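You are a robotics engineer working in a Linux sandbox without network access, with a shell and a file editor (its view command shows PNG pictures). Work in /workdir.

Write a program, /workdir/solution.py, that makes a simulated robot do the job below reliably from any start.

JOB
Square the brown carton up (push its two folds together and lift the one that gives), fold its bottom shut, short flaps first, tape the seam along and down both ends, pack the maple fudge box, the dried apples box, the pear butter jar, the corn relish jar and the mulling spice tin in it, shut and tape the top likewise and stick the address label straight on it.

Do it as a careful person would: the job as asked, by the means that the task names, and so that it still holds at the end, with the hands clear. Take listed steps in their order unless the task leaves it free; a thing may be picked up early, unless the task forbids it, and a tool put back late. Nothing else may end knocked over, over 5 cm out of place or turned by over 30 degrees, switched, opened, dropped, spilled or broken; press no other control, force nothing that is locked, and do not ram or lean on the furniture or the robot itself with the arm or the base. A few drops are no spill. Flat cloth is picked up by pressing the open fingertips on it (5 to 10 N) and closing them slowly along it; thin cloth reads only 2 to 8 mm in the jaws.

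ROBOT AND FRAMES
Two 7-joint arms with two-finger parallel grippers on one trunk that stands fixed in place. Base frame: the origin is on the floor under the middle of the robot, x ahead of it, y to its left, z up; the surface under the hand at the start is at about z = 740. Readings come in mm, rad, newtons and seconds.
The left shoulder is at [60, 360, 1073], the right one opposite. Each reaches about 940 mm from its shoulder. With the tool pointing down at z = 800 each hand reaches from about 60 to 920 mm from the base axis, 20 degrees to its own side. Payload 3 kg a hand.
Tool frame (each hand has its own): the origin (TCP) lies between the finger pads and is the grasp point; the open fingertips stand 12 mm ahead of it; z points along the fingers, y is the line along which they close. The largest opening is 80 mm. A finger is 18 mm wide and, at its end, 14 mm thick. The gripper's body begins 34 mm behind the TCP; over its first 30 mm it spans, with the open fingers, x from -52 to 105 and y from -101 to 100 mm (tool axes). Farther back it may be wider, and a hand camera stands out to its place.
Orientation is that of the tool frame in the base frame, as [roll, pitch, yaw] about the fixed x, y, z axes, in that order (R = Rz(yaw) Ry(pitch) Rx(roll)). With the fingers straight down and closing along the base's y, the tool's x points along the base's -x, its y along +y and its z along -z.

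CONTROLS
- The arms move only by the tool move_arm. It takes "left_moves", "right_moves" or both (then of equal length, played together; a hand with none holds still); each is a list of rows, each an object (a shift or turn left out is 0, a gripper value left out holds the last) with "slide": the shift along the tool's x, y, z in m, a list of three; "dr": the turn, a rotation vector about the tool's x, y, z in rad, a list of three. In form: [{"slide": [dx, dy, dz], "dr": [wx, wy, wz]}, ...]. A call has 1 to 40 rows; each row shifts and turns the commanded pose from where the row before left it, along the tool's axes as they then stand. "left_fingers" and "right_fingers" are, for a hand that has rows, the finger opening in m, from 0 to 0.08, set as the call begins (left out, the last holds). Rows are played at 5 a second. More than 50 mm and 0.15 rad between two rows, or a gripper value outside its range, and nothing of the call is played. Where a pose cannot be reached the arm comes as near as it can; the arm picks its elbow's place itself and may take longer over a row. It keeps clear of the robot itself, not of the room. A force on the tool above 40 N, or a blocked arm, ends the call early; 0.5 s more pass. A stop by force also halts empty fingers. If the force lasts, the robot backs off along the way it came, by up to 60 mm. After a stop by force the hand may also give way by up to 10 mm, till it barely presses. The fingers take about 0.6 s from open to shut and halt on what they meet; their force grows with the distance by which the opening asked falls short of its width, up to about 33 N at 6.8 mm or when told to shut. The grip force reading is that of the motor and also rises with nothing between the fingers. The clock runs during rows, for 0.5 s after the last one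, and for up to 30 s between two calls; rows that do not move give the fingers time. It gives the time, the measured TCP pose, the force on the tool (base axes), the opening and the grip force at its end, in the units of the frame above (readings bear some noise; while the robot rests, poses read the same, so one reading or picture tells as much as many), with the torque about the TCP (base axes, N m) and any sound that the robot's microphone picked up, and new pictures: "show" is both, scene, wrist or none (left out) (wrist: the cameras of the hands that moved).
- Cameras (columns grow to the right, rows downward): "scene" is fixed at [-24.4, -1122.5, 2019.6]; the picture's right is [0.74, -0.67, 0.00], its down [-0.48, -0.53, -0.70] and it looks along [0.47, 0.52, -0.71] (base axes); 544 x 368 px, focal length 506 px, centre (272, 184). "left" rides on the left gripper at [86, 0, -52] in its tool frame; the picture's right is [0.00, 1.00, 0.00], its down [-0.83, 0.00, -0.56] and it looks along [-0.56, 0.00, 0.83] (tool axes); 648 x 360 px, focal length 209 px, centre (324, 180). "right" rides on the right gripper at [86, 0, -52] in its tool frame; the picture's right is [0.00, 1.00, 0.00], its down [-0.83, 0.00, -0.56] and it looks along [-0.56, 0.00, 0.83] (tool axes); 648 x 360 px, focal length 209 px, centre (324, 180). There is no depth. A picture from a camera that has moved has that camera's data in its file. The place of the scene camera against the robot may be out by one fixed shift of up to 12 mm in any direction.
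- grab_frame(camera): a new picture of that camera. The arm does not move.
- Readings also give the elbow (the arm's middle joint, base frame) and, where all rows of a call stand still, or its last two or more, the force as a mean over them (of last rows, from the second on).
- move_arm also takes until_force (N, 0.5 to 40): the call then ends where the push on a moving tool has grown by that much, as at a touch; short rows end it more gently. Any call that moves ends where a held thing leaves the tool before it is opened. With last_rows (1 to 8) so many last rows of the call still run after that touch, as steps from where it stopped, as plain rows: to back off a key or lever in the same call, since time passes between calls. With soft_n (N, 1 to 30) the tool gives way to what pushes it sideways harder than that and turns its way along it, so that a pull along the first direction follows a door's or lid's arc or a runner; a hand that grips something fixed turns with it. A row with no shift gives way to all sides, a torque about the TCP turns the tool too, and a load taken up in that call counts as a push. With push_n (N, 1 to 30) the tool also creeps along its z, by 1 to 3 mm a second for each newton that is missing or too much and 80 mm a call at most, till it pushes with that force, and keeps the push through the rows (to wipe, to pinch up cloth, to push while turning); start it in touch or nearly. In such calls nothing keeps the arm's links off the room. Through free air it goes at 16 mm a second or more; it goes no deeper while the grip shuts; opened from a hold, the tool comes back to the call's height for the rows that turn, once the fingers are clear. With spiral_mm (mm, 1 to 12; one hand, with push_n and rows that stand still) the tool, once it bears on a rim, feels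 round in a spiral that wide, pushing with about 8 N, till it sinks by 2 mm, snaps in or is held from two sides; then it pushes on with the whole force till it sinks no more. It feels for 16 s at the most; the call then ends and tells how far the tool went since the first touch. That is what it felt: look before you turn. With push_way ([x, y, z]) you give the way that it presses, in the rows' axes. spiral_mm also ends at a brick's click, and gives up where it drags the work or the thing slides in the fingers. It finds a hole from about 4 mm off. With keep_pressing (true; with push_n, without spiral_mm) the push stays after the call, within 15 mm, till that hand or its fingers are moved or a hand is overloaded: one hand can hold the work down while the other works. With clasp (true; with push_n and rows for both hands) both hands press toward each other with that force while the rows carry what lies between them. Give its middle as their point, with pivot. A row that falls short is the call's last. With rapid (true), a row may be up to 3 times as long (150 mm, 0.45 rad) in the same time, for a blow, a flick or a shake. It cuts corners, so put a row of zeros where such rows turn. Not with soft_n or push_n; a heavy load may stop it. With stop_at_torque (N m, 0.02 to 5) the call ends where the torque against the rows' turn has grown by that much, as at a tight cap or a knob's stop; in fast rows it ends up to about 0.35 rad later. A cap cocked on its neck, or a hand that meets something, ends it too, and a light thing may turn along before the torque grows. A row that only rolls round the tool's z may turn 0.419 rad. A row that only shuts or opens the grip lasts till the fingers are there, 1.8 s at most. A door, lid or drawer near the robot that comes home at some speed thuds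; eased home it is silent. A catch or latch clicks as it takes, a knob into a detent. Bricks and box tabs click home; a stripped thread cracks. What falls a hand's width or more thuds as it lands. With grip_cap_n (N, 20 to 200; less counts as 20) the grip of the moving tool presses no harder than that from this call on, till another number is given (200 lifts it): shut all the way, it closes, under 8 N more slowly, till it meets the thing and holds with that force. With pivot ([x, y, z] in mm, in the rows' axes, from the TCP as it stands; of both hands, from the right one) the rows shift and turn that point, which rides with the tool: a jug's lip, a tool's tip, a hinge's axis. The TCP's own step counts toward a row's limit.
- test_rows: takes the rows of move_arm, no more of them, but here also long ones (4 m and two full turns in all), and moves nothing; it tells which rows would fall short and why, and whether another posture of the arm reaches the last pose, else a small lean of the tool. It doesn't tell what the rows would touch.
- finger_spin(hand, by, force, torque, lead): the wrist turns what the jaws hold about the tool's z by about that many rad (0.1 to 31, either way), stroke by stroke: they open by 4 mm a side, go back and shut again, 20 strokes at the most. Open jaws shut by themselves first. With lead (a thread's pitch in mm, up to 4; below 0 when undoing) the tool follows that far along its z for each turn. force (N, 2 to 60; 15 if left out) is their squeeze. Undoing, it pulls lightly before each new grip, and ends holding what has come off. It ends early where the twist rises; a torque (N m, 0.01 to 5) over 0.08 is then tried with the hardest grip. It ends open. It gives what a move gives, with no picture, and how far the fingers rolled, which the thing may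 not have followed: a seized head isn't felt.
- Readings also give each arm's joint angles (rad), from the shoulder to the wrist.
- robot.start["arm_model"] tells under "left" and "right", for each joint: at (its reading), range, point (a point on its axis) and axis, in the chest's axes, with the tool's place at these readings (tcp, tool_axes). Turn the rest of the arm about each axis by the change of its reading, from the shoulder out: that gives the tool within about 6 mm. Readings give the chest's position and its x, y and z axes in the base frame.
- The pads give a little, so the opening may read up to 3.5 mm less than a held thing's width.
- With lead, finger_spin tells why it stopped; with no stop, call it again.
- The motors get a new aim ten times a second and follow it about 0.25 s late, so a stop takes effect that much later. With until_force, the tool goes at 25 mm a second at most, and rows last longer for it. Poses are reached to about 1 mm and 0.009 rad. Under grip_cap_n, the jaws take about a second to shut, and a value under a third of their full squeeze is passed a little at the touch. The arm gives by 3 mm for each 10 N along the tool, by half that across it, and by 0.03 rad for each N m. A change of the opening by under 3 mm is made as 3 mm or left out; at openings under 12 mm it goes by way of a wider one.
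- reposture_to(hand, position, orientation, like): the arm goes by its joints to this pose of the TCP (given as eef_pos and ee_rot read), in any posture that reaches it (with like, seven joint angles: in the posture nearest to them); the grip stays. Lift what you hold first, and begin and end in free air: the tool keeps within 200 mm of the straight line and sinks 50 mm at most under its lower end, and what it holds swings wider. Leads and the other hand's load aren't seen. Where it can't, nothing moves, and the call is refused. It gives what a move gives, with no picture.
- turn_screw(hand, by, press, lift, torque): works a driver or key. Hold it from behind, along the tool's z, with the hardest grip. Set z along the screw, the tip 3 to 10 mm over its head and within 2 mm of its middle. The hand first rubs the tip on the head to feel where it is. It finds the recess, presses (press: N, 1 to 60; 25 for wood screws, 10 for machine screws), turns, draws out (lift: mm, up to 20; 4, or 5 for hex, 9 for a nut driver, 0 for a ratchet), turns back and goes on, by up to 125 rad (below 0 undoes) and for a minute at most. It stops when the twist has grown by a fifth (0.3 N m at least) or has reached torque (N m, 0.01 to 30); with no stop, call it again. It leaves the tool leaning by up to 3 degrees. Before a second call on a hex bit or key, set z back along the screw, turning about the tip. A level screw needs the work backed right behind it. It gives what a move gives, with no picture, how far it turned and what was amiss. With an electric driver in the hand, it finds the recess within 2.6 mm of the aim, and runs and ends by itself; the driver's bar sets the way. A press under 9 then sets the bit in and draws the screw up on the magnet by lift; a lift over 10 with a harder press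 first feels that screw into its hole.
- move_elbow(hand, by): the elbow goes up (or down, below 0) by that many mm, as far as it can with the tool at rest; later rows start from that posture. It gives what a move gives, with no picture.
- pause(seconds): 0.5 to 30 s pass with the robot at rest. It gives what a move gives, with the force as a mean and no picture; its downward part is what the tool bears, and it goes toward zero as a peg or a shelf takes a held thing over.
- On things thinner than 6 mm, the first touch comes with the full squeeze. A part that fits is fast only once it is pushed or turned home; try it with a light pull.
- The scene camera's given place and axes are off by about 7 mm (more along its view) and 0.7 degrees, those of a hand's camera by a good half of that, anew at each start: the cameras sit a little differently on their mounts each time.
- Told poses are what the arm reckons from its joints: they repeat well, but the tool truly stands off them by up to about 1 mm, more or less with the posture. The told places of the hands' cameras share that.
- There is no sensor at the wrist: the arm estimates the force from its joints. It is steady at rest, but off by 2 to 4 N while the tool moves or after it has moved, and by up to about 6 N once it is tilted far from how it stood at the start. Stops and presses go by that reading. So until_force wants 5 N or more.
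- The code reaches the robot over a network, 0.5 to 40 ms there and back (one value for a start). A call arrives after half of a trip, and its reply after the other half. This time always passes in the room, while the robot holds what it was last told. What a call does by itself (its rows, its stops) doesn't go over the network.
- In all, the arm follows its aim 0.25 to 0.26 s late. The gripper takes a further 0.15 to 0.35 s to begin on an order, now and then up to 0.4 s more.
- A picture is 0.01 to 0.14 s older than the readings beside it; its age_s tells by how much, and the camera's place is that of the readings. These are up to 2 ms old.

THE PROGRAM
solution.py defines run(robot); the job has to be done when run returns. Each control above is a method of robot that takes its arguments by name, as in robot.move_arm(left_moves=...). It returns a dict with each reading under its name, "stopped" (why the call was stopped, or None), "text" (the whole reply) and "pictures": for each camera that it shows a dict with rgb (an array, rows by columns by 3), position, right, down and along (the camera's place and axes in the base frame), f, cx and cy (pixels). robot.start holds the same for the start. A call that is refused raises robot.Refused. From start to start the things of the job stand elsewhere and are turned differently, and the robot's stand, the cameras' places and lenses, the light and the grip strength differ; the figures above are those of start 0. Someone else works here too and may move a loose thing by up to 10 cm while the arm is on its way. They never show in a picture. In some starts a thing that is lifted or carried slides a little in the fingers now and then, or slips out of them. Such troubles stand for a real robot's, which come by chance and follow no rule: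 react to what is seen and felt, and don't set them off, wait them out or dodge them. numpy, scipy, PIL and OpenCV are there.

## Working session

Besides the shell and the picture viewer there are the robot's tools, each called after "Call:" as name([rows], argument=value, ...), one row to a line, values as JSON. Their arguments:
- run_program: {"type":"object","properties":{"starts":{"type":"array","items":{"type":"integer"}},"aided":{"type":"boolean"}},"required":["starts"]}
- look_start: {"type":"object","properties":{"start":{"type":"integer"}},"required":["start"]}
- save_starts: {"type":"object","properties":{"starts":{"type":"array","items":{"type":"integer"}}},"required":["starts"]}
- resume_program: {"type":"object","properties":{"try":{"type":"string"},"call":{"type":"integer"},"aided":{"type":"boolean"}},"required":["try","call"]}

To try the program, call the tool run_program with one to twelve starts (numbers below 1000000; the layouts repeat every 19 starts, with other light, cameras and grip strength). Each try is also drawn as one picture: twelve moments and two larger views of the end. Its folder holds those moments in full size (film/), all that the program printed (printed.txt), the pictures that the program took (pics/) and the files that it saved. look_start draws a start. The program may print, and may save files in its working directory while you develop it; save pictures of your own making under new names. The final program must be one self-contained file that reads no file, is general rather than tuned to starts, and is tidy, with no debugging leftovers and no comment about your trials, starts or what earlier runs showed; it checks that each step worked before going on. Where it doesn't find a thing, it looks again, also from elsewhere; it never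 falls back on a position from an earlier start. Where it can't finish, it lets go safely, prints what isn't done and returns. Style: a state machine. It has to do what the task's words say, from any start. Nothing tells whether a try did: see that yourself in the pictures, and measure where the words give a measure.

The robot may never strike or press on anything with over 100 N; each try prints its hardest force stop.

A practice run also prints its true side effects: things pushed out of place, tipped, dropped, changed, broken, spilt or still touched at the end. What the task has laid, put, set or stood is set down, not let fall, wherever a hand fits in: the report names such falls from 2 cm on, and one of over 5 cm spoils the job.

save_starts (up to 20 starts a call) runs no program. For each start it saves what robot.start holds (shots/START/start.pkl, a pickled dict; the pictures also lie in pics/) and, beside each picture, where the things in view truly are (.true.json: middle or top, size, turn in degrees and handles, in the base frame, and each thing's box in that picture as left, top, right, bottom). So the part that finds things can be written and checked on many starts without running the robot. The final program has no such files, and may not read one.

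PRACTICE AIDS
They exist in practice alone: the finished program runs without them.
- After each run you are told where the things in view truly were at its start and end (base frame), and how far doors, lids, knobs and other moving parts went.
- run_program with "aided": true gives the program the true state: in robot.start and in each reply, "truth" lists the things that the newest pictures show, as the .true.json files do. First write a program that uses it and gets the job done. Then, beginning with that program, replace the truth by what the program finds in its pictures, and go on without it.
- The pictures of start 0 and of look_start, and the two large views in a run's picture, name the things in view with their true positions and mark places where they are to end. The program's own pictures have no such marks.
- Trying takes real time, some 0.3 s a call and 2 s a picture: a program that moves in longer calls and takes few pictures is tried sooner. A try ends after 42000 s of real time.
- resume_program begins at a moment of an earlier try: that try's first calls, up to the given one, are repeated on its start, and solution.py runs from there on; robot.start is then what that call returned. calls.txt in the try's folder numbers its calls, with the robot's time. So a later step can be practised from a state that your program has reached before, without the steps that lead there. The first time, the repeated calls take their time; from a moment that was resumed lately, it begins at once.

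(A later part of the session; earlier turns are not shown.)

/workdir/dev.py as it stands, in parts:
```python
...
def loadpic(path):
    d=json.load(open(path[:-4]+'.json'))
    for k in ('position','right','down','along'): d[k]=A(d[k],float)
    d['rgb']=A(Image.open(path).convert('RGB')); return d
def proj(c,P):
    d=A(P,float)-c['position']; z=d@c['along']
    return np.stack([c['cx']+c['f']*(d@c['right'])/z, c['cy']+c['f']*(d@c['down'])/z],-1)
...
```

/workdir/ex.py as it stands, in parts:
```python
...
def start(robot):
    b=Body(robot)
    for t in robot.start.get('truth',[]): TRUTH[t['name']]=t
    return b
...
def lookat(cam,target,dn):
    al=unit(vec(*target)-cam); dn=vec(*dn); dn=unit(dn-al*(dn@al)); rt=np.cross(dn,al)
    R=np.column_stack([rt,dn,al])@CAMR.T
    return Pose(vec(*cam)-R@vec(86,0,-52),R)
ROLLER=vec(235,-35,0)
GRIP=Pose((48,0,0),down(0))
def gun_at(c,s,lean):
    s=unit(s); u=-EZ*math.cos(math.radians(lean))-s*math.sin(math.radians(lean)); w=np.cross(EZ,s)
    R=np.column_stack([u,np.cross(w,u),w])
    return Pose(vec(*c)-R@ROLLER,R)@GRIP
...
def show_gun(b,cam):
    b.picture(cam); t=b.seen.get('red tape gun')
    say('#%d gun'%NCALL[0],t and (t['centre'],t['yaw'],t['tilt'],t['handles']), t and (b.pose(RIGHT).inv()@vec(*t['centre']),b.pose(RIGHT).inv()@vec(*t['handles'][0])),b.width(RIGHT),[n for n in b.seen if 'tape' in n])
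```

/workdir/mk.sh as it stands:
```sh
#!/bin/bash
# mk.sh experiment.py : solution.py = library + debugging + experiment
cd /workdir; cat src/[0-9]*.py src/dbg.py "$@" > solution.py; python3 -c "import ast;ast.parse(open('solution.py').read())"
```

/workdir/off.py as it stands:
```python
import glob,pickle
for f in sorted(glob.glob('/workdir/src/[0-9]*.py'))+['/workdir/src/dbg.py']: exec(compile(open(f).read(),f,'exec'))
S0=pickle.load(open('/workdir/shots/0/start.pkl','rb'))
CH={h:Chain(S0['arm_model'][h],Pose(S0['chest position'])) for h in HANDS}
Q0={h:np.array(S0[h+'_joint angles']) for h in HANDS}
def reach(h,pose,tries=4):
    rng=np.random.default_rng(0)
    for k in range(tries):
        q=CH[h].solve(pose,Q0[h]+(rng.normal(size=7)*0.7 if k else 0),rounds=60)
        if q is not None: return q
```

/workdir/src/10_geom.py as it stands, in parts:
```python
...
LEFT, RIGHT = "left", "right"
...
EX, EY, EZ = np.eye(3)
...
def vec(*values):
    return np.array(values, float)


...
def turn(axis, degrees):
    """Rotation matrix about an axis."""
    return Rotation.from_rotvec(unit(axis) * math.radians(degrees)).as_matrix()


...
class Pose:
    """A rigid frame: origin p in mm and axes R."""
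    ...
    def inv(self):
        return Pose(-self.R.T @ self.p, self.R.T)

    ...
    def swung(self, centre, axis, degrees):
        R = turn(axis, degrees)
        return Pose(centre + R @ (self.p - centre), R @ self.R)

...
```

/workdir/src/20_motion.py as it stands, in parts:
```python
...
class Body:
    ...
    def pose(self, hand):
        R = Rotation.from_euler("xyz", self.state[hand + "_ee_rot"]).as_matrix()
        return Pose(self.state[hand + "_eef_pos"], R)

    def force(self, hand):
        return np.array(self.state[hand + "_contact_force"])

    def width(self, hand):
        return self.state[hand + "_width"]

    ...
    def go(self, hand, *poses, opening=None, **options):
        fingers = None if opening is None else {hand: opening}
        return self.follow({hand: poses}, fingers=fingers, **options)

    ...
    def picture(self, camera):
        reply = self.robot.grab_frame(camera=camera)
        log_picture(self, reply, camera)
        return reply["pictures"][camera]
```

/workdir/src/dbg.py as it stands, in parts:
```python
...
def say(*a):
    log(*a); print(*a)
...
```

View /workdir/v/a.png

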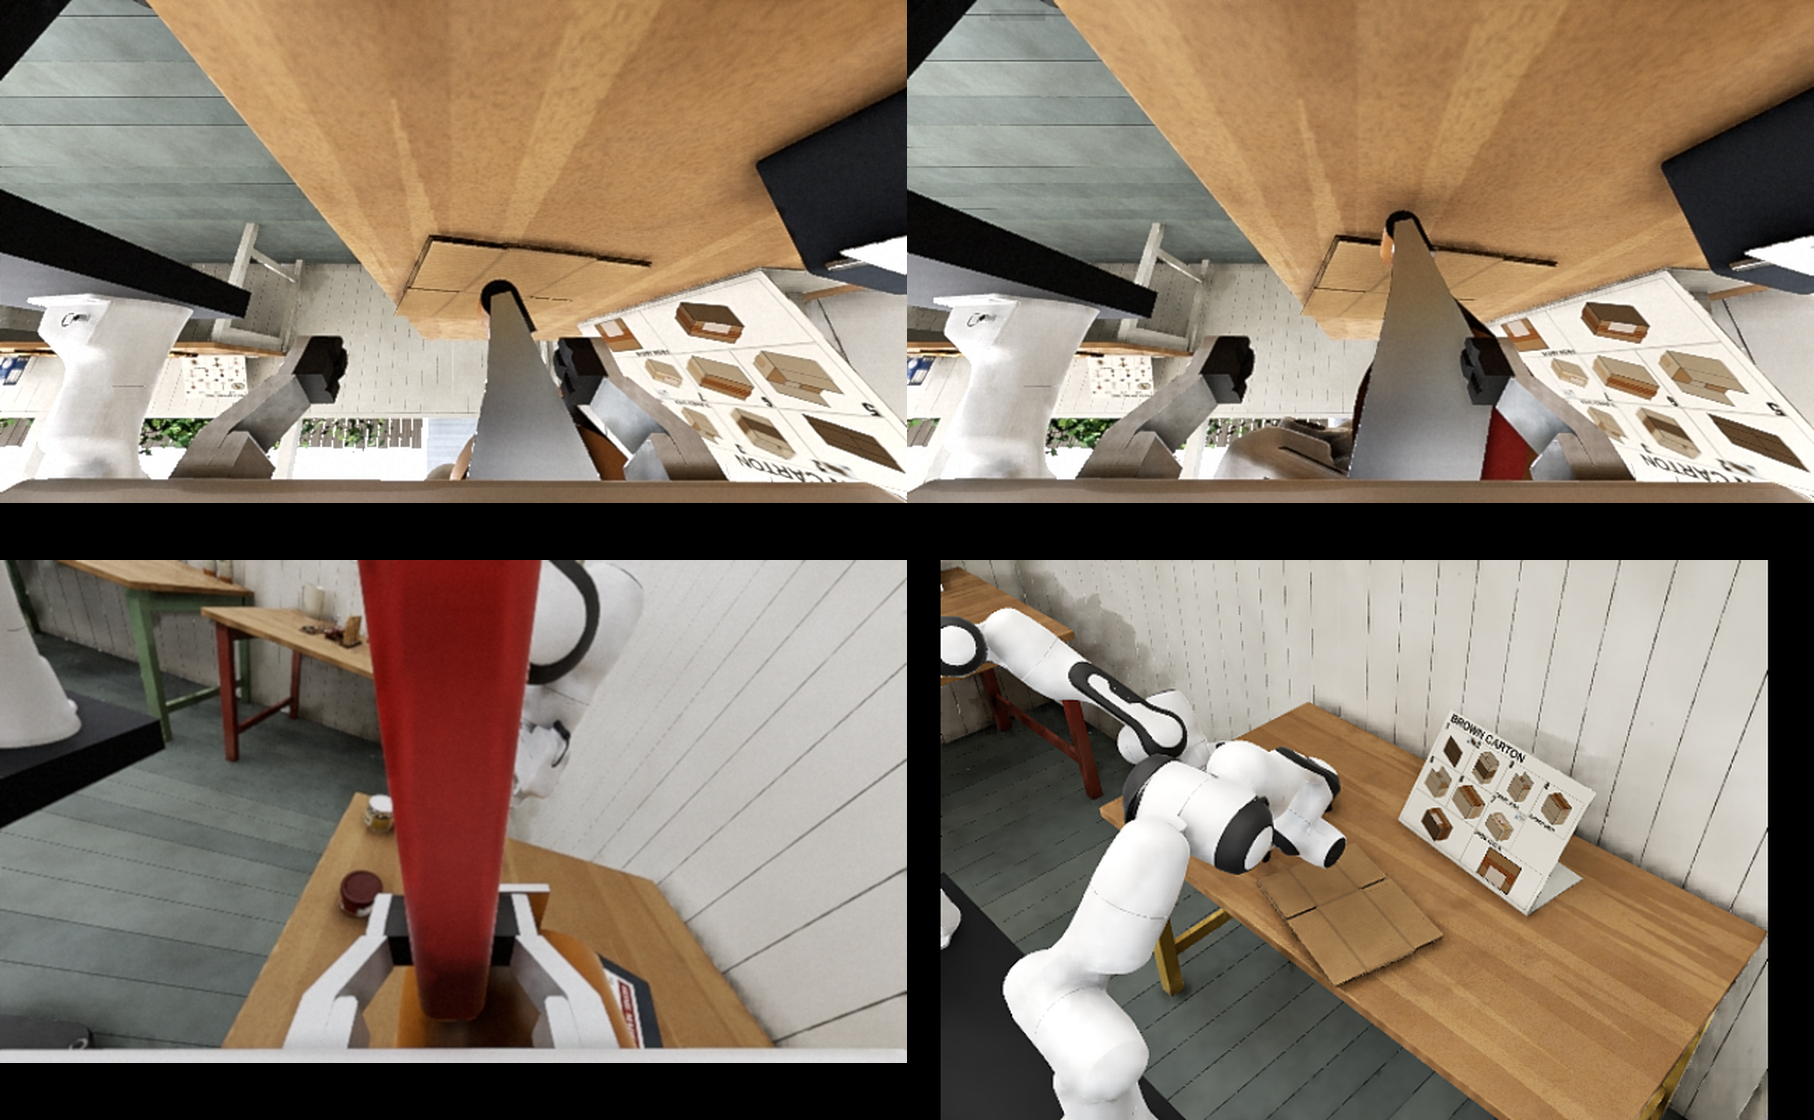

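```bash
cd /workdir; cat > e1.py <<'EOF'
def run(robot):
    b=start(robot); s=-EX
    def st(tag,pic=True):
        G=b.pose(RIGHT)@GRIP.inv()
        say(tag,G@ROLLER,b.force(RIGHT),np.array(b.state['right_torque'])*1000,b.width(RIGHT))
        if pic: show_gun(b,LEFT)
    b.go(LEFT,lookat((700,150,850),(680,0,760),(0,0,1)))
    b.go(RIGHT,gun_at((680,0,757),s,20),step=4); st('above',0)
    for z in (753,750,747,744):
        b.go(RIGHT,gun_at((680,0,z),s,20),step=3); st('z%d'%z,0)
    for x in (670,650,620):
        b.go(RIGHT,gun_at((x,0,744),s,20),step=5); st('x%d'%x,x==620)
    b.go(RIGHT,gun_at((600,0,770),s,20),step=5); st('lift')
    b.go(RIGHT,gun_at((580,0,800),s,20),step=5); st('lift')
    b.go(RIGHT,gun_at((590,0,795),s,20),step=5); st('slack')
    b.go(RIGHT,gun_at((570,0,780),s,-10),step=5); st('lean')
    b.go(RIGHT,gun_at((570,0,780),s,-35),step=5); st('lean')
    b.go(RIGHT,gun_at((560,0,790),s,-55),step=5); st('lean')
    b.go(RIGHT,gun_at((530,0,790),s,-55),step=5); st('pull')
    say(b.seen.keys())
EOF
./mk.sh ex.py e1.py
```

```text
(no output)
```

Call:
resume_program(try="008_start9", call=33, aided=true)

```text
start 9: the program ran to its end; ended at 104 s after 24 calls; force stops 0; side effects: parcel gun is still touched; picture: runs/009_start9/film.png
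truly, at the start (base frame, mm): brown carton middle [727.0, -182.0, 742.0], turned -106.0 degrees; maple fudge box middle [707.0, 4.0, 758.0], turned 53.0 degrees; brown carton inside top [680.0, -169.0, 818.0], turned -106.0 degrees; dried apples box middle [704.0, 121.0, 762.0], turned 91.0 degrees; pear butter jar middle [726.0, 271.0, 763.0], turned 123.0 degrees; corn relish jar middle [620.0, 98.0, 763.0], turned -109.0 degrees; mulling spice tin middle [610.0, 195.0, 760.0], turned 166.0 degrees; address label middle [881.0, 99.0, 815.0], turned -112.0 degrees; brown carton back bottom flap middle [596.0, -301.0, 751.0], turned to 0.0 degrees (shut 90.0, open 0.0); brown carton back wall middle [687.0, -327.0, 751.0], turned to 178.0 degrees (shut 90.0, open 0.0); brown carton front bottom flap middle [637.0, -157.0, 742.0], turned to 0.0 degrees (shut 90.0, open 0.0); brown carton back top flap middle [777.0, -352.0, 751.0], turned to 0.0 degrees (shut 90.0, open 0.0); brown carton left bottom flap middle [649.0, -129.0, 748.0], turned to 0.0 degrees (shut 90.0, open 0.0); brown carton left wall middle [735.0, -153.0, 748.0], turned to 2.0 degrees (shut 90.0, open 0.0); label feeder middle [905.0, 89.0, 777.0], turned -112.0 degrees; brown carton front top flap middle [818.0, -208.0, 742.0], turned to 0.0 degrees (shut 90.0, open 0.0)
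truly, at the end (base frame, mm): brown carton middle [727.0, -182.0, 742.0], turned -106.0 degrees; maple fudge box middle [690.0, 370.0, 758.0], turned 0.0 degrees; dried apples box middle [790.0, 370.0, 762.0], turned 180.0 degrees; pear butter jar middle [726.0, 271.0, 763.0], turned 123.0 degrees; corn relish jar middle [601.0, 371.0, 763.0], turned -89.0 degrees; mulling spice tin middle [610.0, 195.0, 760.0], turned 166.0 degrees; address label middle [881.0, 99.0, 815.0], turned -112.0 degrees; red tape gun middle [676.0, -3.0, 829.0], turned -176.0 degrees; brown carton left bottom flap middle [649.0, -129.0, 748.0], turned to 0.0 degrees (shut 90.0, open 0.0); brown carton left wall middle [735.0, -153.0, 748.0], turned to 2.0 degrees (shut 90.0, open 0.0); brown carton front bottom flap middle [637.0, -157.0, 742.0], turned to 0.0 degrees (shut 90.0, open 0.0); label feeder middle [905.0, 89.0, 777.0], turned -112.0 degrees; brown carton left top flap middle [822.0, -178.0, 748.0], turned to 0.0 degrees (shut 90.0, open 0.0); brown carton front top flap middle [818.0, -208.0, 742.0], turned to 0.0 degrees (shut 90.0, open 0.0); brown carton back bottom flap middle [596.0, -301.0, 751.0], turned to 0.0 degrees (shut 90.0, open 0.0); brown carton back wall middle [687.0, -327.0, 751.0], turned to 178.0 degrees (shut 90.0, open 0.0)
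truly, parts that move: brown carton back bottom flap turns from 90 (shut) to 0 (open) degrees: 0 at the start, 0 to 0 on the way, 0 at the end; brown carton back wall turns from 90 (shut) to 0 (open) degrees: 178 at the start, 178 to 178 on the way, 178 at the end; brown carton front bottom flap turns from 90 (shut) to 0 (open) degrees: 0 at the start, 0 to 0 on the way, 0 at the end; brown carton back top flap turns from 90 (shut) to 0 (open) degrees: 0 at the start, 0 to 0 on the way, 0 at the end; brown carton left bottom flap turns from 90 (shut) to 0 (open) degrees: 0 at the start, 0 to 0 on the way, 0 at the end; brown carton left wall turns from 90 (shut) to 0 (open) degrees: 2 at the start, 2 to 2 on the way, 2 at the end; brown carton front top flap turns from 90 (shut) to 0 (open) degrees: 0 at the start, 0 to 0 on the way, 0 at the end; brown carton left top flap turns from 90 (shut) to 0 (open) degrees: 0 at the start, 0 to 0 on the way, 0 at the end
z753 [681.7  -4.2 753.9] [-2.  -3.5 -1.6] [ -70.  110. -210.] 21.9
z750 [683.2  -2.4 752.1] [-2.8 -4.7  3.3] [-400.  -40. -270.] 21.9
z747 [683.6  -2.1 752. ] [-4.  -5.1  7.6] [-330.  -80. -360.] 21.9
z744 [684.4  -1.4 752. ] [-4.6 -5.7 14. ] [-130. -140. -200.] 21.9
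x670 [680.4  -1.1 751.6] [ 2.3 -4.6 10. ] [   0. -720. -410.] 22.3
x650 [658.1  -0.3 750.7] [ 0.8 -1.3  8.4] [-120. -710. -250.] 22.4
x620 [627.5   2.9 750.6] [0.2 1.6 8. ] [ 160. -780.   10.] 22.4
#10 gun ([625.0, -2.0, 902.0], -7.0, 87, [[572.0, 3.0, 981.0]]) (array([-45.4,  18.7,  -3.3]), array([47.6, -1.4,  2.4])) 22.4 ['red tape gun']
lift [600.5   1.4 770.2] [-0.5  1.5 -5.1] [110. 190. -60.] 21.9
#12 gun ([601.0, -2.0, 921.0], -9.0, 87, [[553.0, 3.0, 1003.0]]) (array([-45.4,  17. ,  -2.6]), array([48. , -0.1,  2.8])) 21.9 ['red tape gun']
lift [580.    1.  799.8] [-3.6  0.  -4.6] [ 190.  190. -300.] 21.9
#14 gun ([581.0, -3.0, 951.0], -9.0, 87, [[533.0, 3.0, 1033.0]]) (array([-45.1,  17.5,  -3.2]), array([48.3,  0.3,  3.2])) 21.9 ['red tape gun']
slack [589.6   1.  795.4] [-4.5  0.3 -3.5] [-360.  240. -230.] 21.9
#16 gun ([591.0, -3.0, 946.0], -9.0, 87, [[542.0, 2.0, 1028.0]]) (array([-45.9,  17.8,  -3.2]), array([47.9, -0.3,  2.3])) 21.9 ['red tape gun']
lean [570.4   0.6 780. ] [-4.2 -0.5 -1.7] [-190.  190. -110.] 21.9
#18 gun ([646.0, -3.0, 911.0], -162.0, 87, [[645.0, 2.0, 1005.0]]) (array([-45.2,  17.5,  -3.1]), array([47.3,  0.8,  2.4])) 21.9 ['red tape gun']
lean [571.2  -3.3 778.8] [-7.  -6.3 -0.7] [-150.  -90. -110.] 21.9
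#20 gun ([695.0, -6.0, 866.0], -173.0, 87, [[733.0, 0.0, 953.0]]) (array([-45. ,  17.7,  -3.2]), array([48.2, -0.2,  2.6])) 21.9 ['red tape gun']
lean [560.5   0.9 789.6] [-2.5  1.2 -3.5] [ -80. -190.  -70.] 21.9
#22 gun ([706.0, -3.0, 828.0], -176.0, 88, [[773.0, 3.0, 896.0]]) (array([-45.9,  17.4,  -3.3]), array([48. ,  0.4,  3.1])) 21.9 ['red tape gun']
pull [530.5   0.7 789.9] [-1.6  0.8 -5. ] [ 120. -150. -200.] 21.9
#24 gun ([676.0, -3.0, 829.0], -176.0, 88, [[742.0, 2.0, 897.0]]) (array([-45.6,  17.2,  -3.1]), array([47.5, -0.2,  2.3])) 21.9 ['red tape gun']
dict_keys(['brown carton', 'brown carton inside', 'dried apples box', 'pear butter jar', 'mulling spice tin', 'address label', 'red tape gun', 'brown carton left bottom flap', 'brown carton left wall', 'brown carton front bottom flap', 'label feeder', 'brown carton left top flap', 'brown carton front top flap', 'brown carton back bottom flap', 'brown carton back wall', 'brown carton back top flap'])
```

```bash
cd /workdir; P=runs/009_start9/pics; python3 - <<'EOF'
from PIL import Image
import glob
fs=sorted(glob.glob('/workdir/runs/009_start9/pics/*left.png'))[-7:]
W=Image.new('RGB',(2*840,4*440))
for j,f in enumerate(fs): W.paste(Image.open(f).crop((20,70,440,290)).rotate(180).resize((840,440),Image.LANCZOS),((j%2)*840,(j//2)*440))
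W.save('/workdir/v/a.png')
EOF
```

```text
(no output)
```

View /workdir/v/a.png

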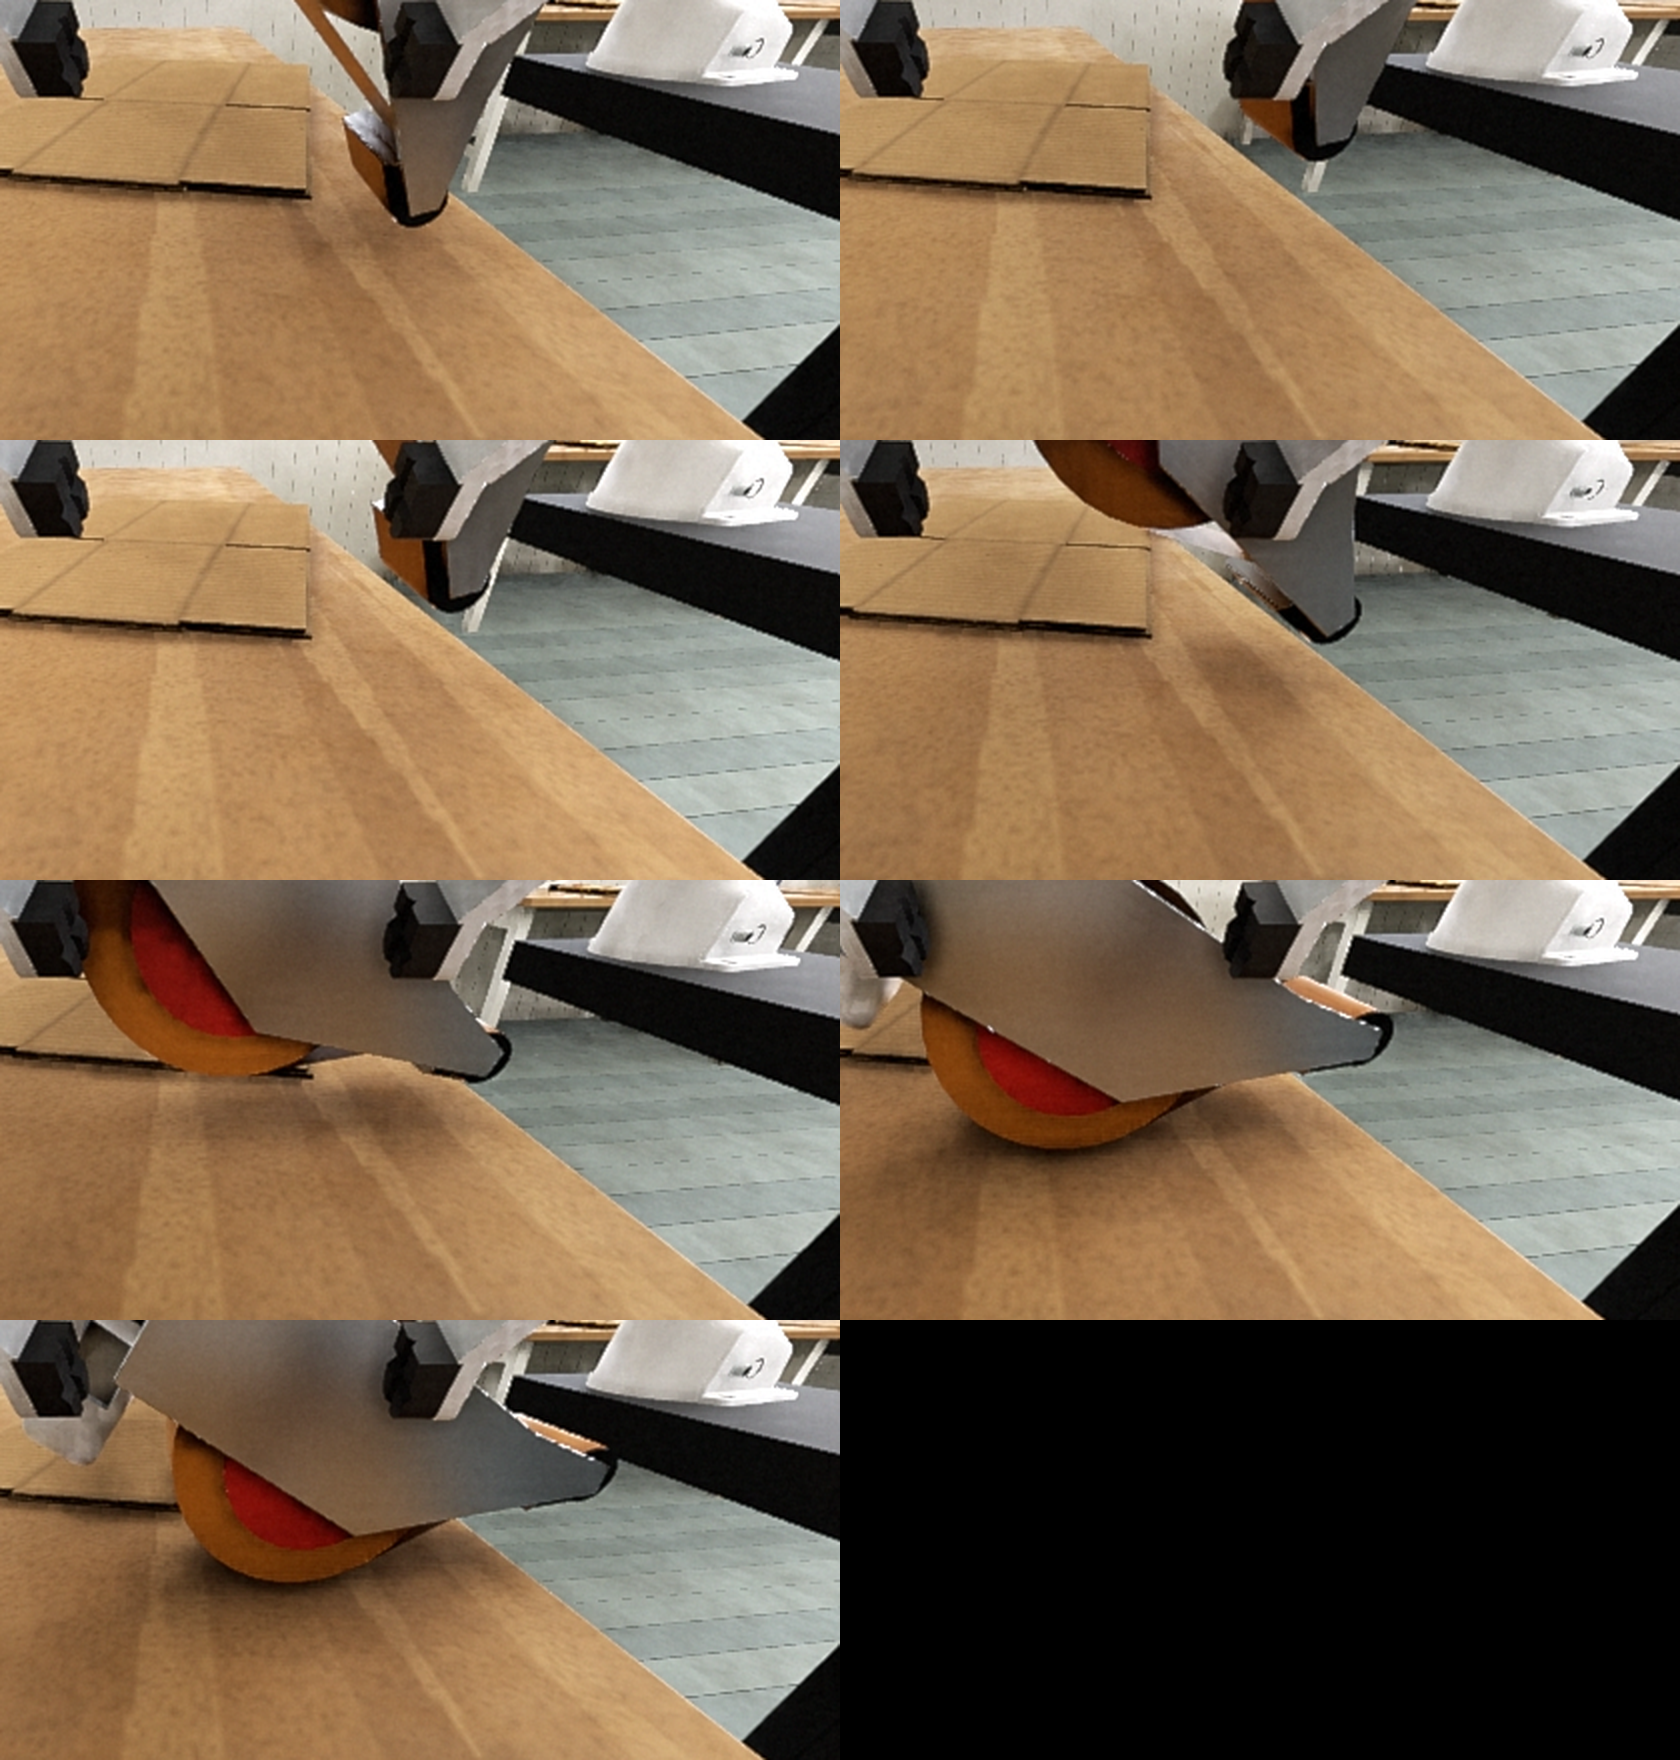

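```bash
cd /workdir; cat > e1.py <<'EOF'
def run(robot):
    b=start(robot); s=-EX; Y=-170
    def st(tag,pic=True):
        G=b.pose(RIGHT)@GRIP.inv()
        say(tag,G@ROLLER,b.force(RIGHT),np.array(b.state['right_torque'])*1000,b.width(RIGHT))
        if pic: b.picture(LEFT); say('   ',b.seen['brown carton']['centre'],[t for n,t in b.seen.items() if 'tape' in n and 'gun' not in n])
    b.go(RIGHT,gun_at((740,Y,790),s,10),step=20)
    b.go(LEFT,lookat((690,0,860),(700,Y,760),(0,0,1)))
    b.go(RIGHT,gun_at((740,Y,766),s,10),step=6); st('above',0)
    for z in (760,756):
        b.go(RIGHT,gun_at((740,Y,z),s,10),step=3); st('z%d'%z,0)
    for x in (730,710,680):
        b.go(RIGHT,gun_at((x,Y,756),s,10),step=5); st('x%d'%x,x==680)
    b.go(RIGHT,gun_at((660,Y,780),s,10),step=5); st('lift')
    b.go(RIGHT,gun_at((640,Y,800),s,10),step=5); st('lift')
EOF
./mk.sh ex.py e1.py; cat > strip.py <<'EOF'
#!/usr/bin/env python3
# strip.py run cam n scale cols [crop] [rot]
import sys,glob
from PIL import Image
run,cam,n,sc,cols=sys.argv[1],sys.argv[2],sys.argv[3],float(sys.argv[4]),int(sys.argv[5])
d=sorted(glob.glob(f'/workdir/runs/{run}*'))[-1]
fs=sorted(glob.glob(f'{d}/pics/*{cam}.png'),key=lambda f:(int(f.split('/')[-1].split('_')[0]),f))
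if ':' in n: a,b=n.split(':'); fs=fs[int(a) if a else None:int(b) if b else None]
elif ',' in n: fs=[fs[int(k)] for k in n.split(',') if k]
else: fs=fs[-int(n):]
ims=[]
from PIL import ImageDraw
for f in fs:
    im=Image.open(f).convert('RGB')
    if len(sys.argv)>6 and sys.argv[6]!='-': im=im.crop(tuple(map(int,sys.argv[6].split(','))))
    if len(sys.argv)>7: im=im.rotate(180)
    im=im.resize((int(im.width*sc),int(im.height*sc)),Image.LANCZOS); ImageDraw.Draw(im).text((3,3),f.split('/')[-1][:-4],fill=(0,0,255)); ims.append(im)
w=max(i.width for i in ims); h=max(i.height for i in ims)
W=Image.new('RGB',(w*min(cols,len(ims)),h*((len(ims)+cols-1)//cols)))
for j,i in enumerate(ims): W.paste(i,((j%cols)*w,(j//cols)*h))
W.save('/workdir/v/a.png'); print(W.size)
EOF
chmod +x strip.py
```

```text
(no output)
```

Call:
resume_program(try="008_start9", call=33, aided=true)

```text
start 9: the program ran to its end; ended at 92 s after 13 calls; force stops 0; side effects: parcel gun is still touched; picture: runs/010_start9/film.png
truly, at the start (base frame, mm): brown carton middle [727.0, -182.0, 742.0], turned -106.0 degrees; maple fudge box middle [707.0, 4.0, 758.0], turned 53.0 degrees; brown carton inside top [680.0, -169.0, 818.0], turned -106.0 degrees; dried apples box middle [704.0, 121.0, 762.0], turned 91.0 degrees; pear butter jar middle [726.0, 271.0, 763.0], turned 123.0 degrees; corn relish jar middle [620.0, 98.0, 763.0], turned -109.0 degrees; mulling spice tin middle [610.0, 195.0, 760.0], turned 166.0 degrees; address label middle [881.0, 99.0, 815.0], turned -112.0 degrees; brown carton back bottom flap middle [596.0, -301.0, 751.0], turned to 0.0 degrees (shut 90.0, open 0.0); brown carton back wall middle [687.0, -327.0, 751.0], turned to 178.0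 degrees (shut 90.0, open 0.0); brown carton front bottom flap middle [637.0, -157.0, 742.0], turned to 0.0 degrees (shut 90.0, open 0.0); brown carton back top flap middle [777.0, -352.0, 751.0], turned to 0.0 degrees (shut 90.0, open 0.0); brown carton left bottom flap middle [649.0, -129.0, 748.0], turned to 0.0 degrees (shut 90.0, open 0.0); brown carton left wall middle [735.0, -153.0, 748.0], turned to 2.0 degrees (shut 90.0, open 0.0); label feeder middle [905.0, 89.0, 777.0], turned -112.0 degrees; brown carton front top flap middle [818.0, -208.0, 742.0], turned to 0.0 degrees (shut 90.0, open 0.0)
truly, at the end (base frame, mm): brown carton middle [727.0, -182.0, 742.0], turned -106.0 degrees; brown carton inside top [679.0, -169.0, 818.0], turned -106.0 degrees; red tape gun middle [668.0, -171.0, 949.0], turned -2.0 degrees; brown carton left bottom flap middle [649.0, -129.0, 748.0], turned to 0.0 degrees (shut 90.0, open 0.0); brown carton left wall middle [735.0, -153.0, 748.0], turned to 2.0 degrees (shut 90.0, open 0.0); brown carton front bottom flap middle [637.0, -157.0, 742.0], turned to 0.0 degrees (shut 90.0, open 0.0); brown carton left top flap middle [822.0, -178.0, 748.0], turned to 0.0 degrees (shut 90.0, open 0.0); brown carton front top flap middle [818.0, -208.0, 742.0], turned to 0.0 degrees (shut 90.0, open 0.0); brown carton back bottom flap middle [596.0, -301.0, 751.0], turned to 0.0 degrees (shut 90.0, open 0.0); brown carton back wall middle [687.0, -327.0, 751.0], turned to 178.0 degrees (shut 90.0, open 0.0); brown carton back top flap middle [777.0, -352.0, 751.0], turned to 0.0 degrees (shut 90.0, open 0.0); label feeder middle [905.0, 89.0, 777.0], turned -112.0 degrees
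truly, parts that move: brown carton back bottom flap turns from 90 (shut) to 0 (open) degrees: 0 at the start, 0 to 0 on the way, 0 at the end; brown carton back wall turns from 90 (shut) to 0 (open) degrees: 178 at the start, 178 to 178 on the way, 178 at the end; brown carton front bottom flap turns from 90 (shut) to 0 (open) degrees: 0 at the start, 0 to 0 on the way, 0 at the end; brown carton back top flap turns from 90 (shut) to 0 (open) degrees: 0 at the start, 0 to 0 on the way, 0 at the end; brown carton left bottom flap turns from 90 (shut) to 0 (open) degrees: 0 at the start, 0 to 0 on the way, 0 at the end; brown carton left wall turns from 90 (shut) to 0 (open) degrees: 2 at the start, 2 to 2 on the way, 2 at the end; brown carton front top flap turns from 90 (shut) to 0 (open) degrees: 0 at the start, 0 to 0 on the way, 0 at the end; brown carton left top flap turns from 90 (shut) to 0 (open) degrees: 0 at the start, 0 to 0 on the way, 0 at the end
above [ 740.5 -171.1  766.3] [-0.7 -0.6 -2.2] [-70. 130. 260.] 21.9
z760 [ 740.9 -170.8  763.2] [-1.8 -0.8  4.7] [-260.   90.  170.] 21.9
z756 [ 740.9 -170.7  763. ] [-2.4 -0.7 12.5] [-390.  230.   80.] 21.9
x730 [ 735.4 -169.7  763.3] [ 1.9  0.3 10.9] [ -40. -330.   10.] 21.9
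x710 [ 715.6 -170.4  763.3] [ 1.1  1.1 11.4] [   0. -280.  150.] 21.9
x680 [ 685.8 -170.   763.8] [ 1.3  1.5 12.3] [  20. -190.  110.] 21.9
    [727.0, -182.0, 742.0] []
lift [ 661.2 -170.9  780.1] [-3.1 -0.3 -4.8] [ 220.  150. -320.] 21.9
    [727.0, -182.0, 742.0] []
lift [ 640.7 -170.6  801.1] [-2.3 -0.1 -6. ] [ 180.  110. -160.] 21.9
    [727.0, -182.0, 742.0] []
```

```bash
cd /workdir; ./strip.py 010 left 3 1.6 2 20,70,500,290 r
```

```text
(1536, 704)
```

View /workdir/v/a.png

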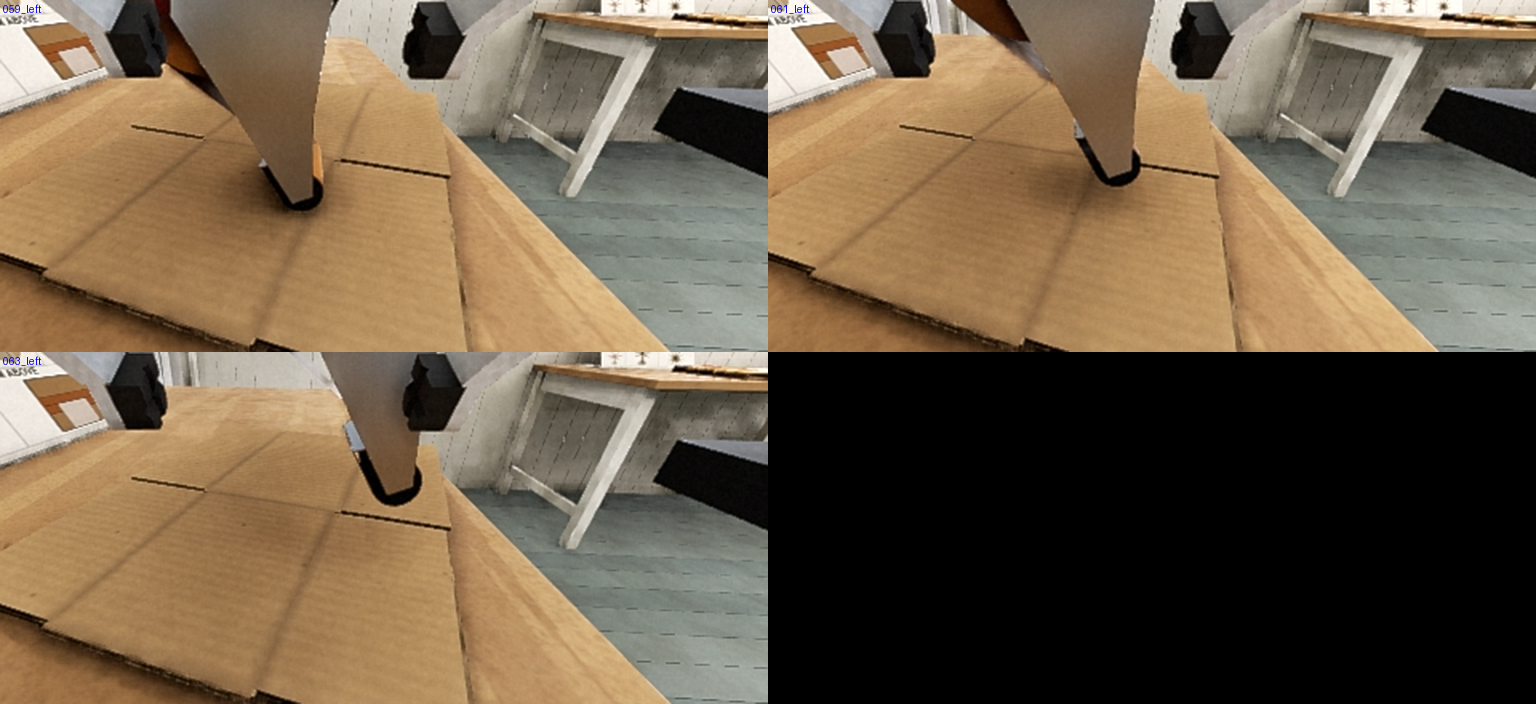

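```bash
cd /workdir; cat > e1.py <<'EOF'
def run(robot):
    b=start(robot); s=-EX; Y=0
    b.go(RIGHT,gun_at((640,Y,880),s,0),step=20)
    b.go(LEFT,lookat((650,190,900),(650,0,870),(0,0,1)),opening=80); b.picture(LEFT)
    b.go(RIGHT,gun_at((640,Y,900),s,-40),step=20,swing=4);b.picture(LEFT)
    b.go(RIGHT,gun_at((640,Y,1000),s,-40),step=20,swing=4)
    b.go(LEFT,lookat((640,230,900),(640,0,900),(0,0,-1)))
    b.go(LEFT,lookat((640,150,960),(640,0,1000),(0,0,-1)));b.picture(LEFT)
    b.go(RIGHT,gun_at((640,Y,1000),s,-40).swung(vec(640,0,1000),EX,35),step=20,swing=4);b.picture(LEFT)
    b.go(RIGHT,gun_at((640,Y+50,1000),s,-40).swung(vec(640,50,1000),EX,50),step=20,swing=4);b.picture(LEFT)
    b.go(RIGHT,gun_at((640,Y+50,1000),s,0).swung(vec(640,50,1000),EX,50),step=20,swing=4);b.picture(LEFT)
    b.go(RIGHT,gun_at((640,Y+70,1000),s,0).swung(vec(640,70,1000),EX,90),step=20,swing=4);b.picture(LEFT)
EOF
./mk.sh ex.py e1.py; python3 - <<'EOF'
exec(open('/workdir/off.py').read()); exec(open('/workdir/ex.py').read())
for p in (lookat((650,190,900),(650,0,870),(0,0,1)),lookat((640,230,900),(640,0,900),(0,0,-1)),lookat((640,150,960),(640,0,1000),(0,0,-1))):
    print(p.p,p.R[:,2],reach(LEFT,p))
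EOF
```

```text
[650.   93.2 927.1] [ 0.  -0.7 -0.7] [-0.2  0.5  0.6  2.   0.9  0.7 -2. ]
[640.  138.6 858.2] [ 0.  -0.8  0.6] [-0.3  1.2  0.3  1.6  1.6  1.9  0.4]
[640.   50.9 943.1] [ 0.  -0.7  0.8] [-0.2  1.2  0.5  1.6  1.7  2.   0.4]
```

```bash
cd /workdir; cat > e1.py <<'EOF'
def lying(c,yaw):
    R=turn(EZ,yaw); return Pose(vec(*c)-R@ROLLER,R)@GRIP
def run(robot):
    b=start(robot); s=-EX; Y=0
    b.go(RIGHT,gun_at((640,Y,880),s,0),step=20)
    b.go(LEFT,lookat((650,190,900),(650,0,870),(0,0,1)),opening=80); b.picture(LEFT)
    b.go(RIGHT,gun_at((640,Y,880),s,-40),step=20,swing=4);b.picture(LEFT)
    b.go(RIGHT,lying((650,0,860),45),step=15,swing=4)
    b.go(RIGHT,lying((650,110,850),45),step=15,swing=4);b.picture(LEFT)
    b.go(RIGHT,lying((650,110,850),90),step=15,swing=4);b.picture(LEFT)
    b.go(RIGHT,lying((650,160,830),90),step=15,swing=4);b.picture(LEFT)
EOF
./mk.sh ex.py e1.py
```

```text
(no output)
```

Call:
resume_program(try="008_start9", call=33)

```text
start 9: the program ran to its end; ended at 99 s after 13 calls; force stops 0; side effects: parcel gun is still touched; picture: runs/011_start9/film.png
truly, at the start (base frame, mm): brown carton middle [727.0, -182.0, 742.0], turned -106.0 degrees; maple fudge box middle [707.0, 4.0, 758.0], turned 53.0 degrees; brown carton inside top [680.0, -169.0, 818.0], turned -106.0 degrees; dried apples box middle [704.0, 121.0, 762.0], turned 91.0 degrees; pear butter jar middle [726.0, 271.0, 763.0], turned 123.0 degrees; corn relish jar middle [620.0, 98.0, 763.0], turned -109.0 degrees; mulling spice tin middle [610.0, 195.0, 760.0], turned 166.0 degrees; address label middle [881.0, 99.0, 815.0], turned -112.0 degrees; brown carton back bottom flap middle [596.0, -301.0, 751.0], turned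 to 0.0 degrees (shut 90.0, open 0.0); brown carton back wall middle [687.0, -327.0, 751.0], turned to 178.0 degrees (shut 90.0, open 0.0); brown carton front bottom flap middle [637.0, -157.0, 742.0], turned to 0.0 degrees (shut 90.0, open 0.0); brown carton back top flap middle [777.0, -352.0, 751.0], turned to 0.0 degrees (shut 90.0, open 0.0); brown carton left bottom flap middle [649.0, -129.0, 748.0], turned to 0.0 degrees (shut 90.0, open 0.0); brown carton left wall middle [735.0, -153.0, 748.0], turned to 2.0 degrees (shut 90.0, open 0.0); label feeder middle [905.0, 89.0, 777.0], turned -112.0 degrees; brown carton front top flap middle [818.0, -208.0, 742.0], turned to 0.0 degrees (shut 90.0, open 0.0)
truly, at the end (base frame, mm): brown carton middle [727.0, -182.0, 742.0], turned -106.0 degrees; maple fudge box middle [690.0, 370.0, 758.0], turned 0.0 degrees; brown carton inside top [680.0, -169.0, 818.0], turned -106.0 degrees; pear butter jar middle [726.0, 271.0, 763.0], turned 123.0 degrees; address label middle [881.0, 99.0, 815.0], turned -112.0 degrees; red tape gun middle [598.0, 18.0, 830.0], turned 90.0 degrees; brown carton left bottom flap middle [649.0, -129.0, 748.0], turned to 0.0 degrees (shut 90.0, open 0.0); brown carton front bottom flap middle [637.0, -157.0, 742.0], turned to 0.0 degrees (shut 90.0, open 0.0); brown carton left wall middle [735.0, -153.0, 748.0], turned to 2.0 degrees (shut 90.0, open 0.0); brown carton left top flap middle [822.0, -178.0, 748.0], turned to 0.0 degrees (shut 90.0, open 0.0); brown carton front top flap middle [818.0, -208.0, 742.0], turned to 0.0 degrees (shut 90.0, open 0.0); brown carton back bottom flap middle [596.0, -301.0, 751.0], turned to 0.0 degrees (shut 90.0, open 0.0); label feeder middle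 [905.0, 89.0, 777.0], turned -112.0 degrees; brown carton back wall middle [687.0, -327.0, 751.0], turned to 178.0 degrees (shut 90.0, open 0.0); brown carton back top flap middle [777.0, -352.0, 751.0], turned to 0.0 degrees (shut 90.0, open 0.0)
truly, parts that move: brown carton back bottom flap turns from 90 (shut) to 0 (open) degrees: 0 at the start, 0 to 0 on the way, 0 at the end; brown carton back wall turns from 90 (shut) to 0 (open) degrees: 178 at the start, 178 to 178 on the way, 178 at the end; brown carton front bottom flap turns from 90 (shut) to 0 (open) degrees: 0 at the start, 0 to 0 on the way, 0 at the end; brown carton back top flap turns from 90 (shut) to 0 (open) degrees: 0 at the start, 0 to 0 on the way, 0 at the end; brown carton left bottom flap turns from 90 (shut) to 0 (open) degrees: 0 at the start, 0 to 0 on the way, 0 at the end; brown carton left wall turns from 90 (shut) to 0 (open) degrees: 2 at the start, 2 to 2 on the way, 2 at the end; brown carton front top flap turns from 90 (shut) to 0 (open) degrees: 0 at the start, 0 to 0 on the way, 0 at the end; brown carton left top flap turns from 90 (shut) to 0 (open) degrees: 0 at the start, 0 to 0 on the way, 0 at the end
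```

```bash
cd /workdir; ./strip.py 011 left 5 1.8 3 170,0,480,300 r
```

```text
(1674, 1080)
```

View /workdir/v/a.png

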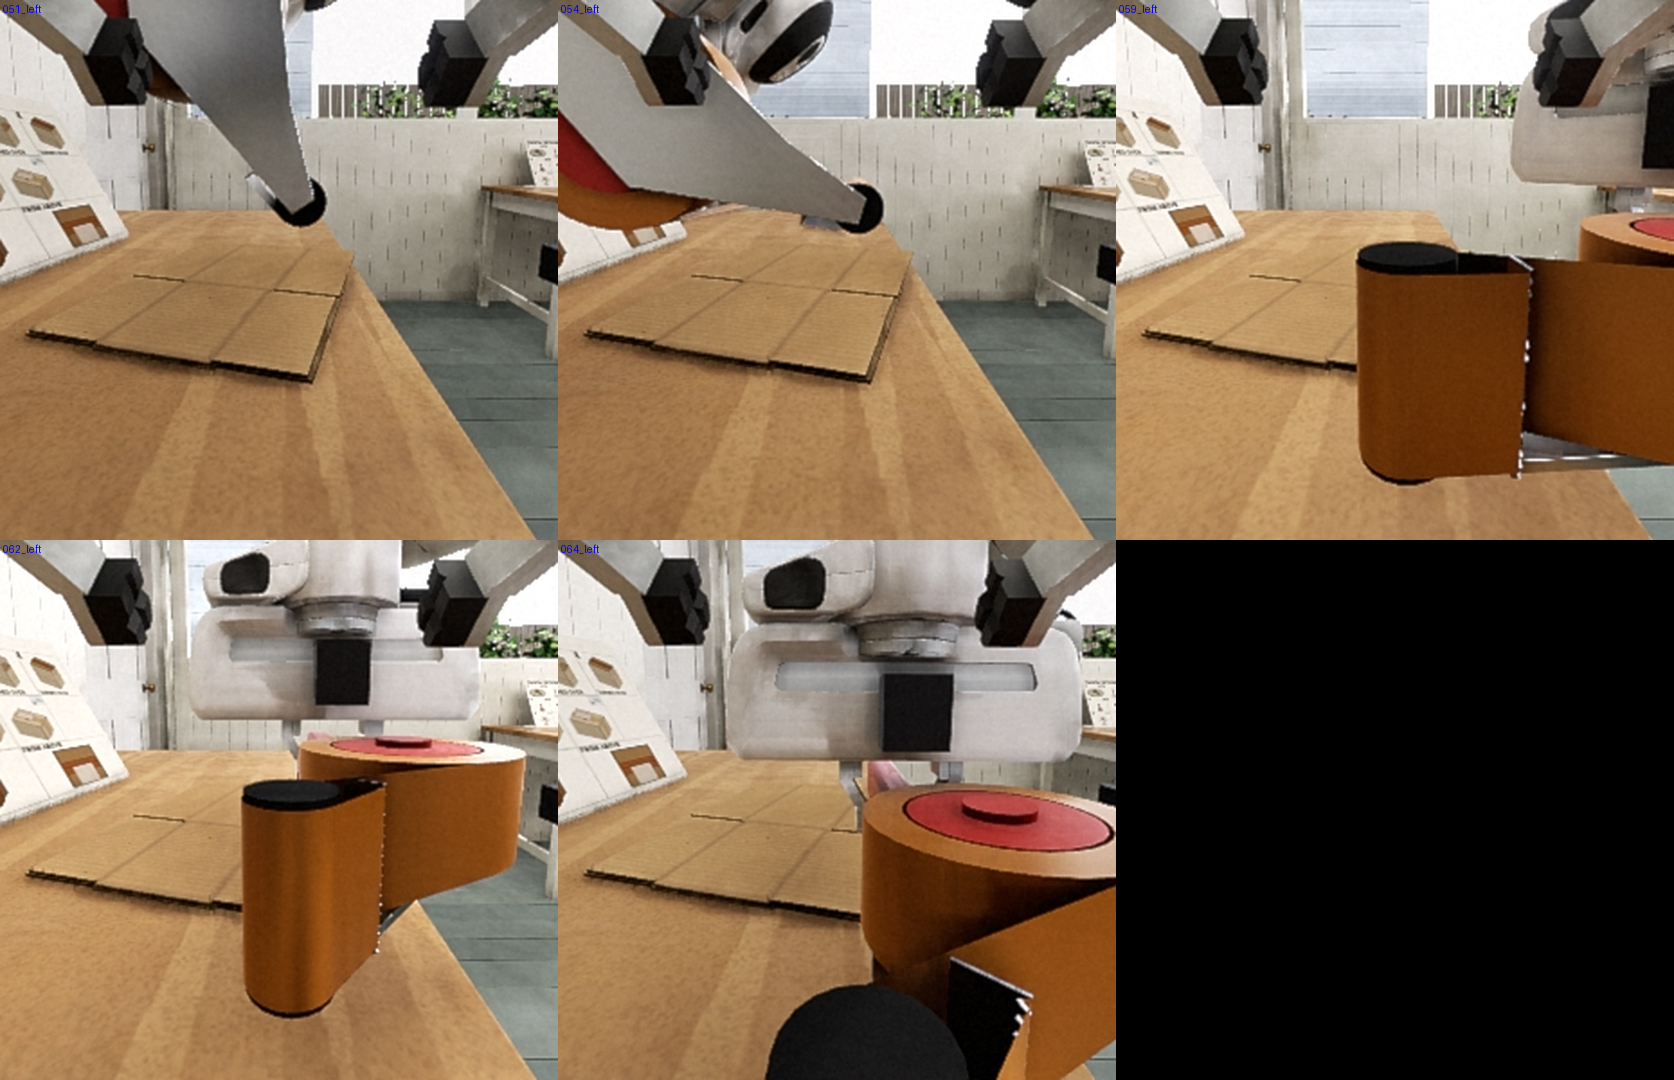

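```bash
cd /workdir; python3 - <<'EOF'
from dev import *
exec(open('/workdir/off.py').read()); exec(open('/workdir/ex.py').read())
P='runs/011_start9/pics/'
def lying(c,yaw):
    R=turn(EZ,yaw); return Pose(vec(*c)-R@ROLLER,R)@GRIP
def view(c,G,w,res=0.25,u0=70,u1=270,v0=-60,v1=90):
    U,V=np.meshgrid(np.arange(u0,u1,res),np.arange(v1,v0,-res))
    Q=G@np.stack([U,V,np.full_like(U,w)],-1)
    uv=proj(c,Q).astype(np.float32)-.5
    im=cv2.remap(c['rgb'],uv[...,0],uv[...,1],cv2.INTER_CUBIC)
    for k in range(u0+10,u1,20):
        x=int((k-u0)/res); cv2.line(im,(x,0),(x,999),(0,255,255),1); cv2.putText(im,str(k),(x,12),0,.35,(0,0,255))
    for k in range(v0,v1,20):
        y=int((v1-k)/res); cv2.line(im,(0,y),(999,y),(0,255,255),1); cv2.putText(im,str(k),(0,y),0,.35,(0,0,255))
    return im
a=view(loadpic(P+'051_left.png'),gun_at((640,0,880),-EX,0)@GRIP.inv(),-25)
b=view(loadpic(P+'054_left.png'),gun_at((640,0,880),-EX,-40)@GRIP.inv(),-25)
c=view(loadpic(P+'059_left.png'),lying((650,110,850),45)@GRIP.inv(),25)
d=view(loadpic(P+'064_left.png'),lying((650,160,830),90)@GRIP.inv(),25)
Image.fromarray(np.vstack([np.hstack([a,b]),np.hstack([c,d])])).save('v/a.png')
EOF
```

```text
(no output)
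```

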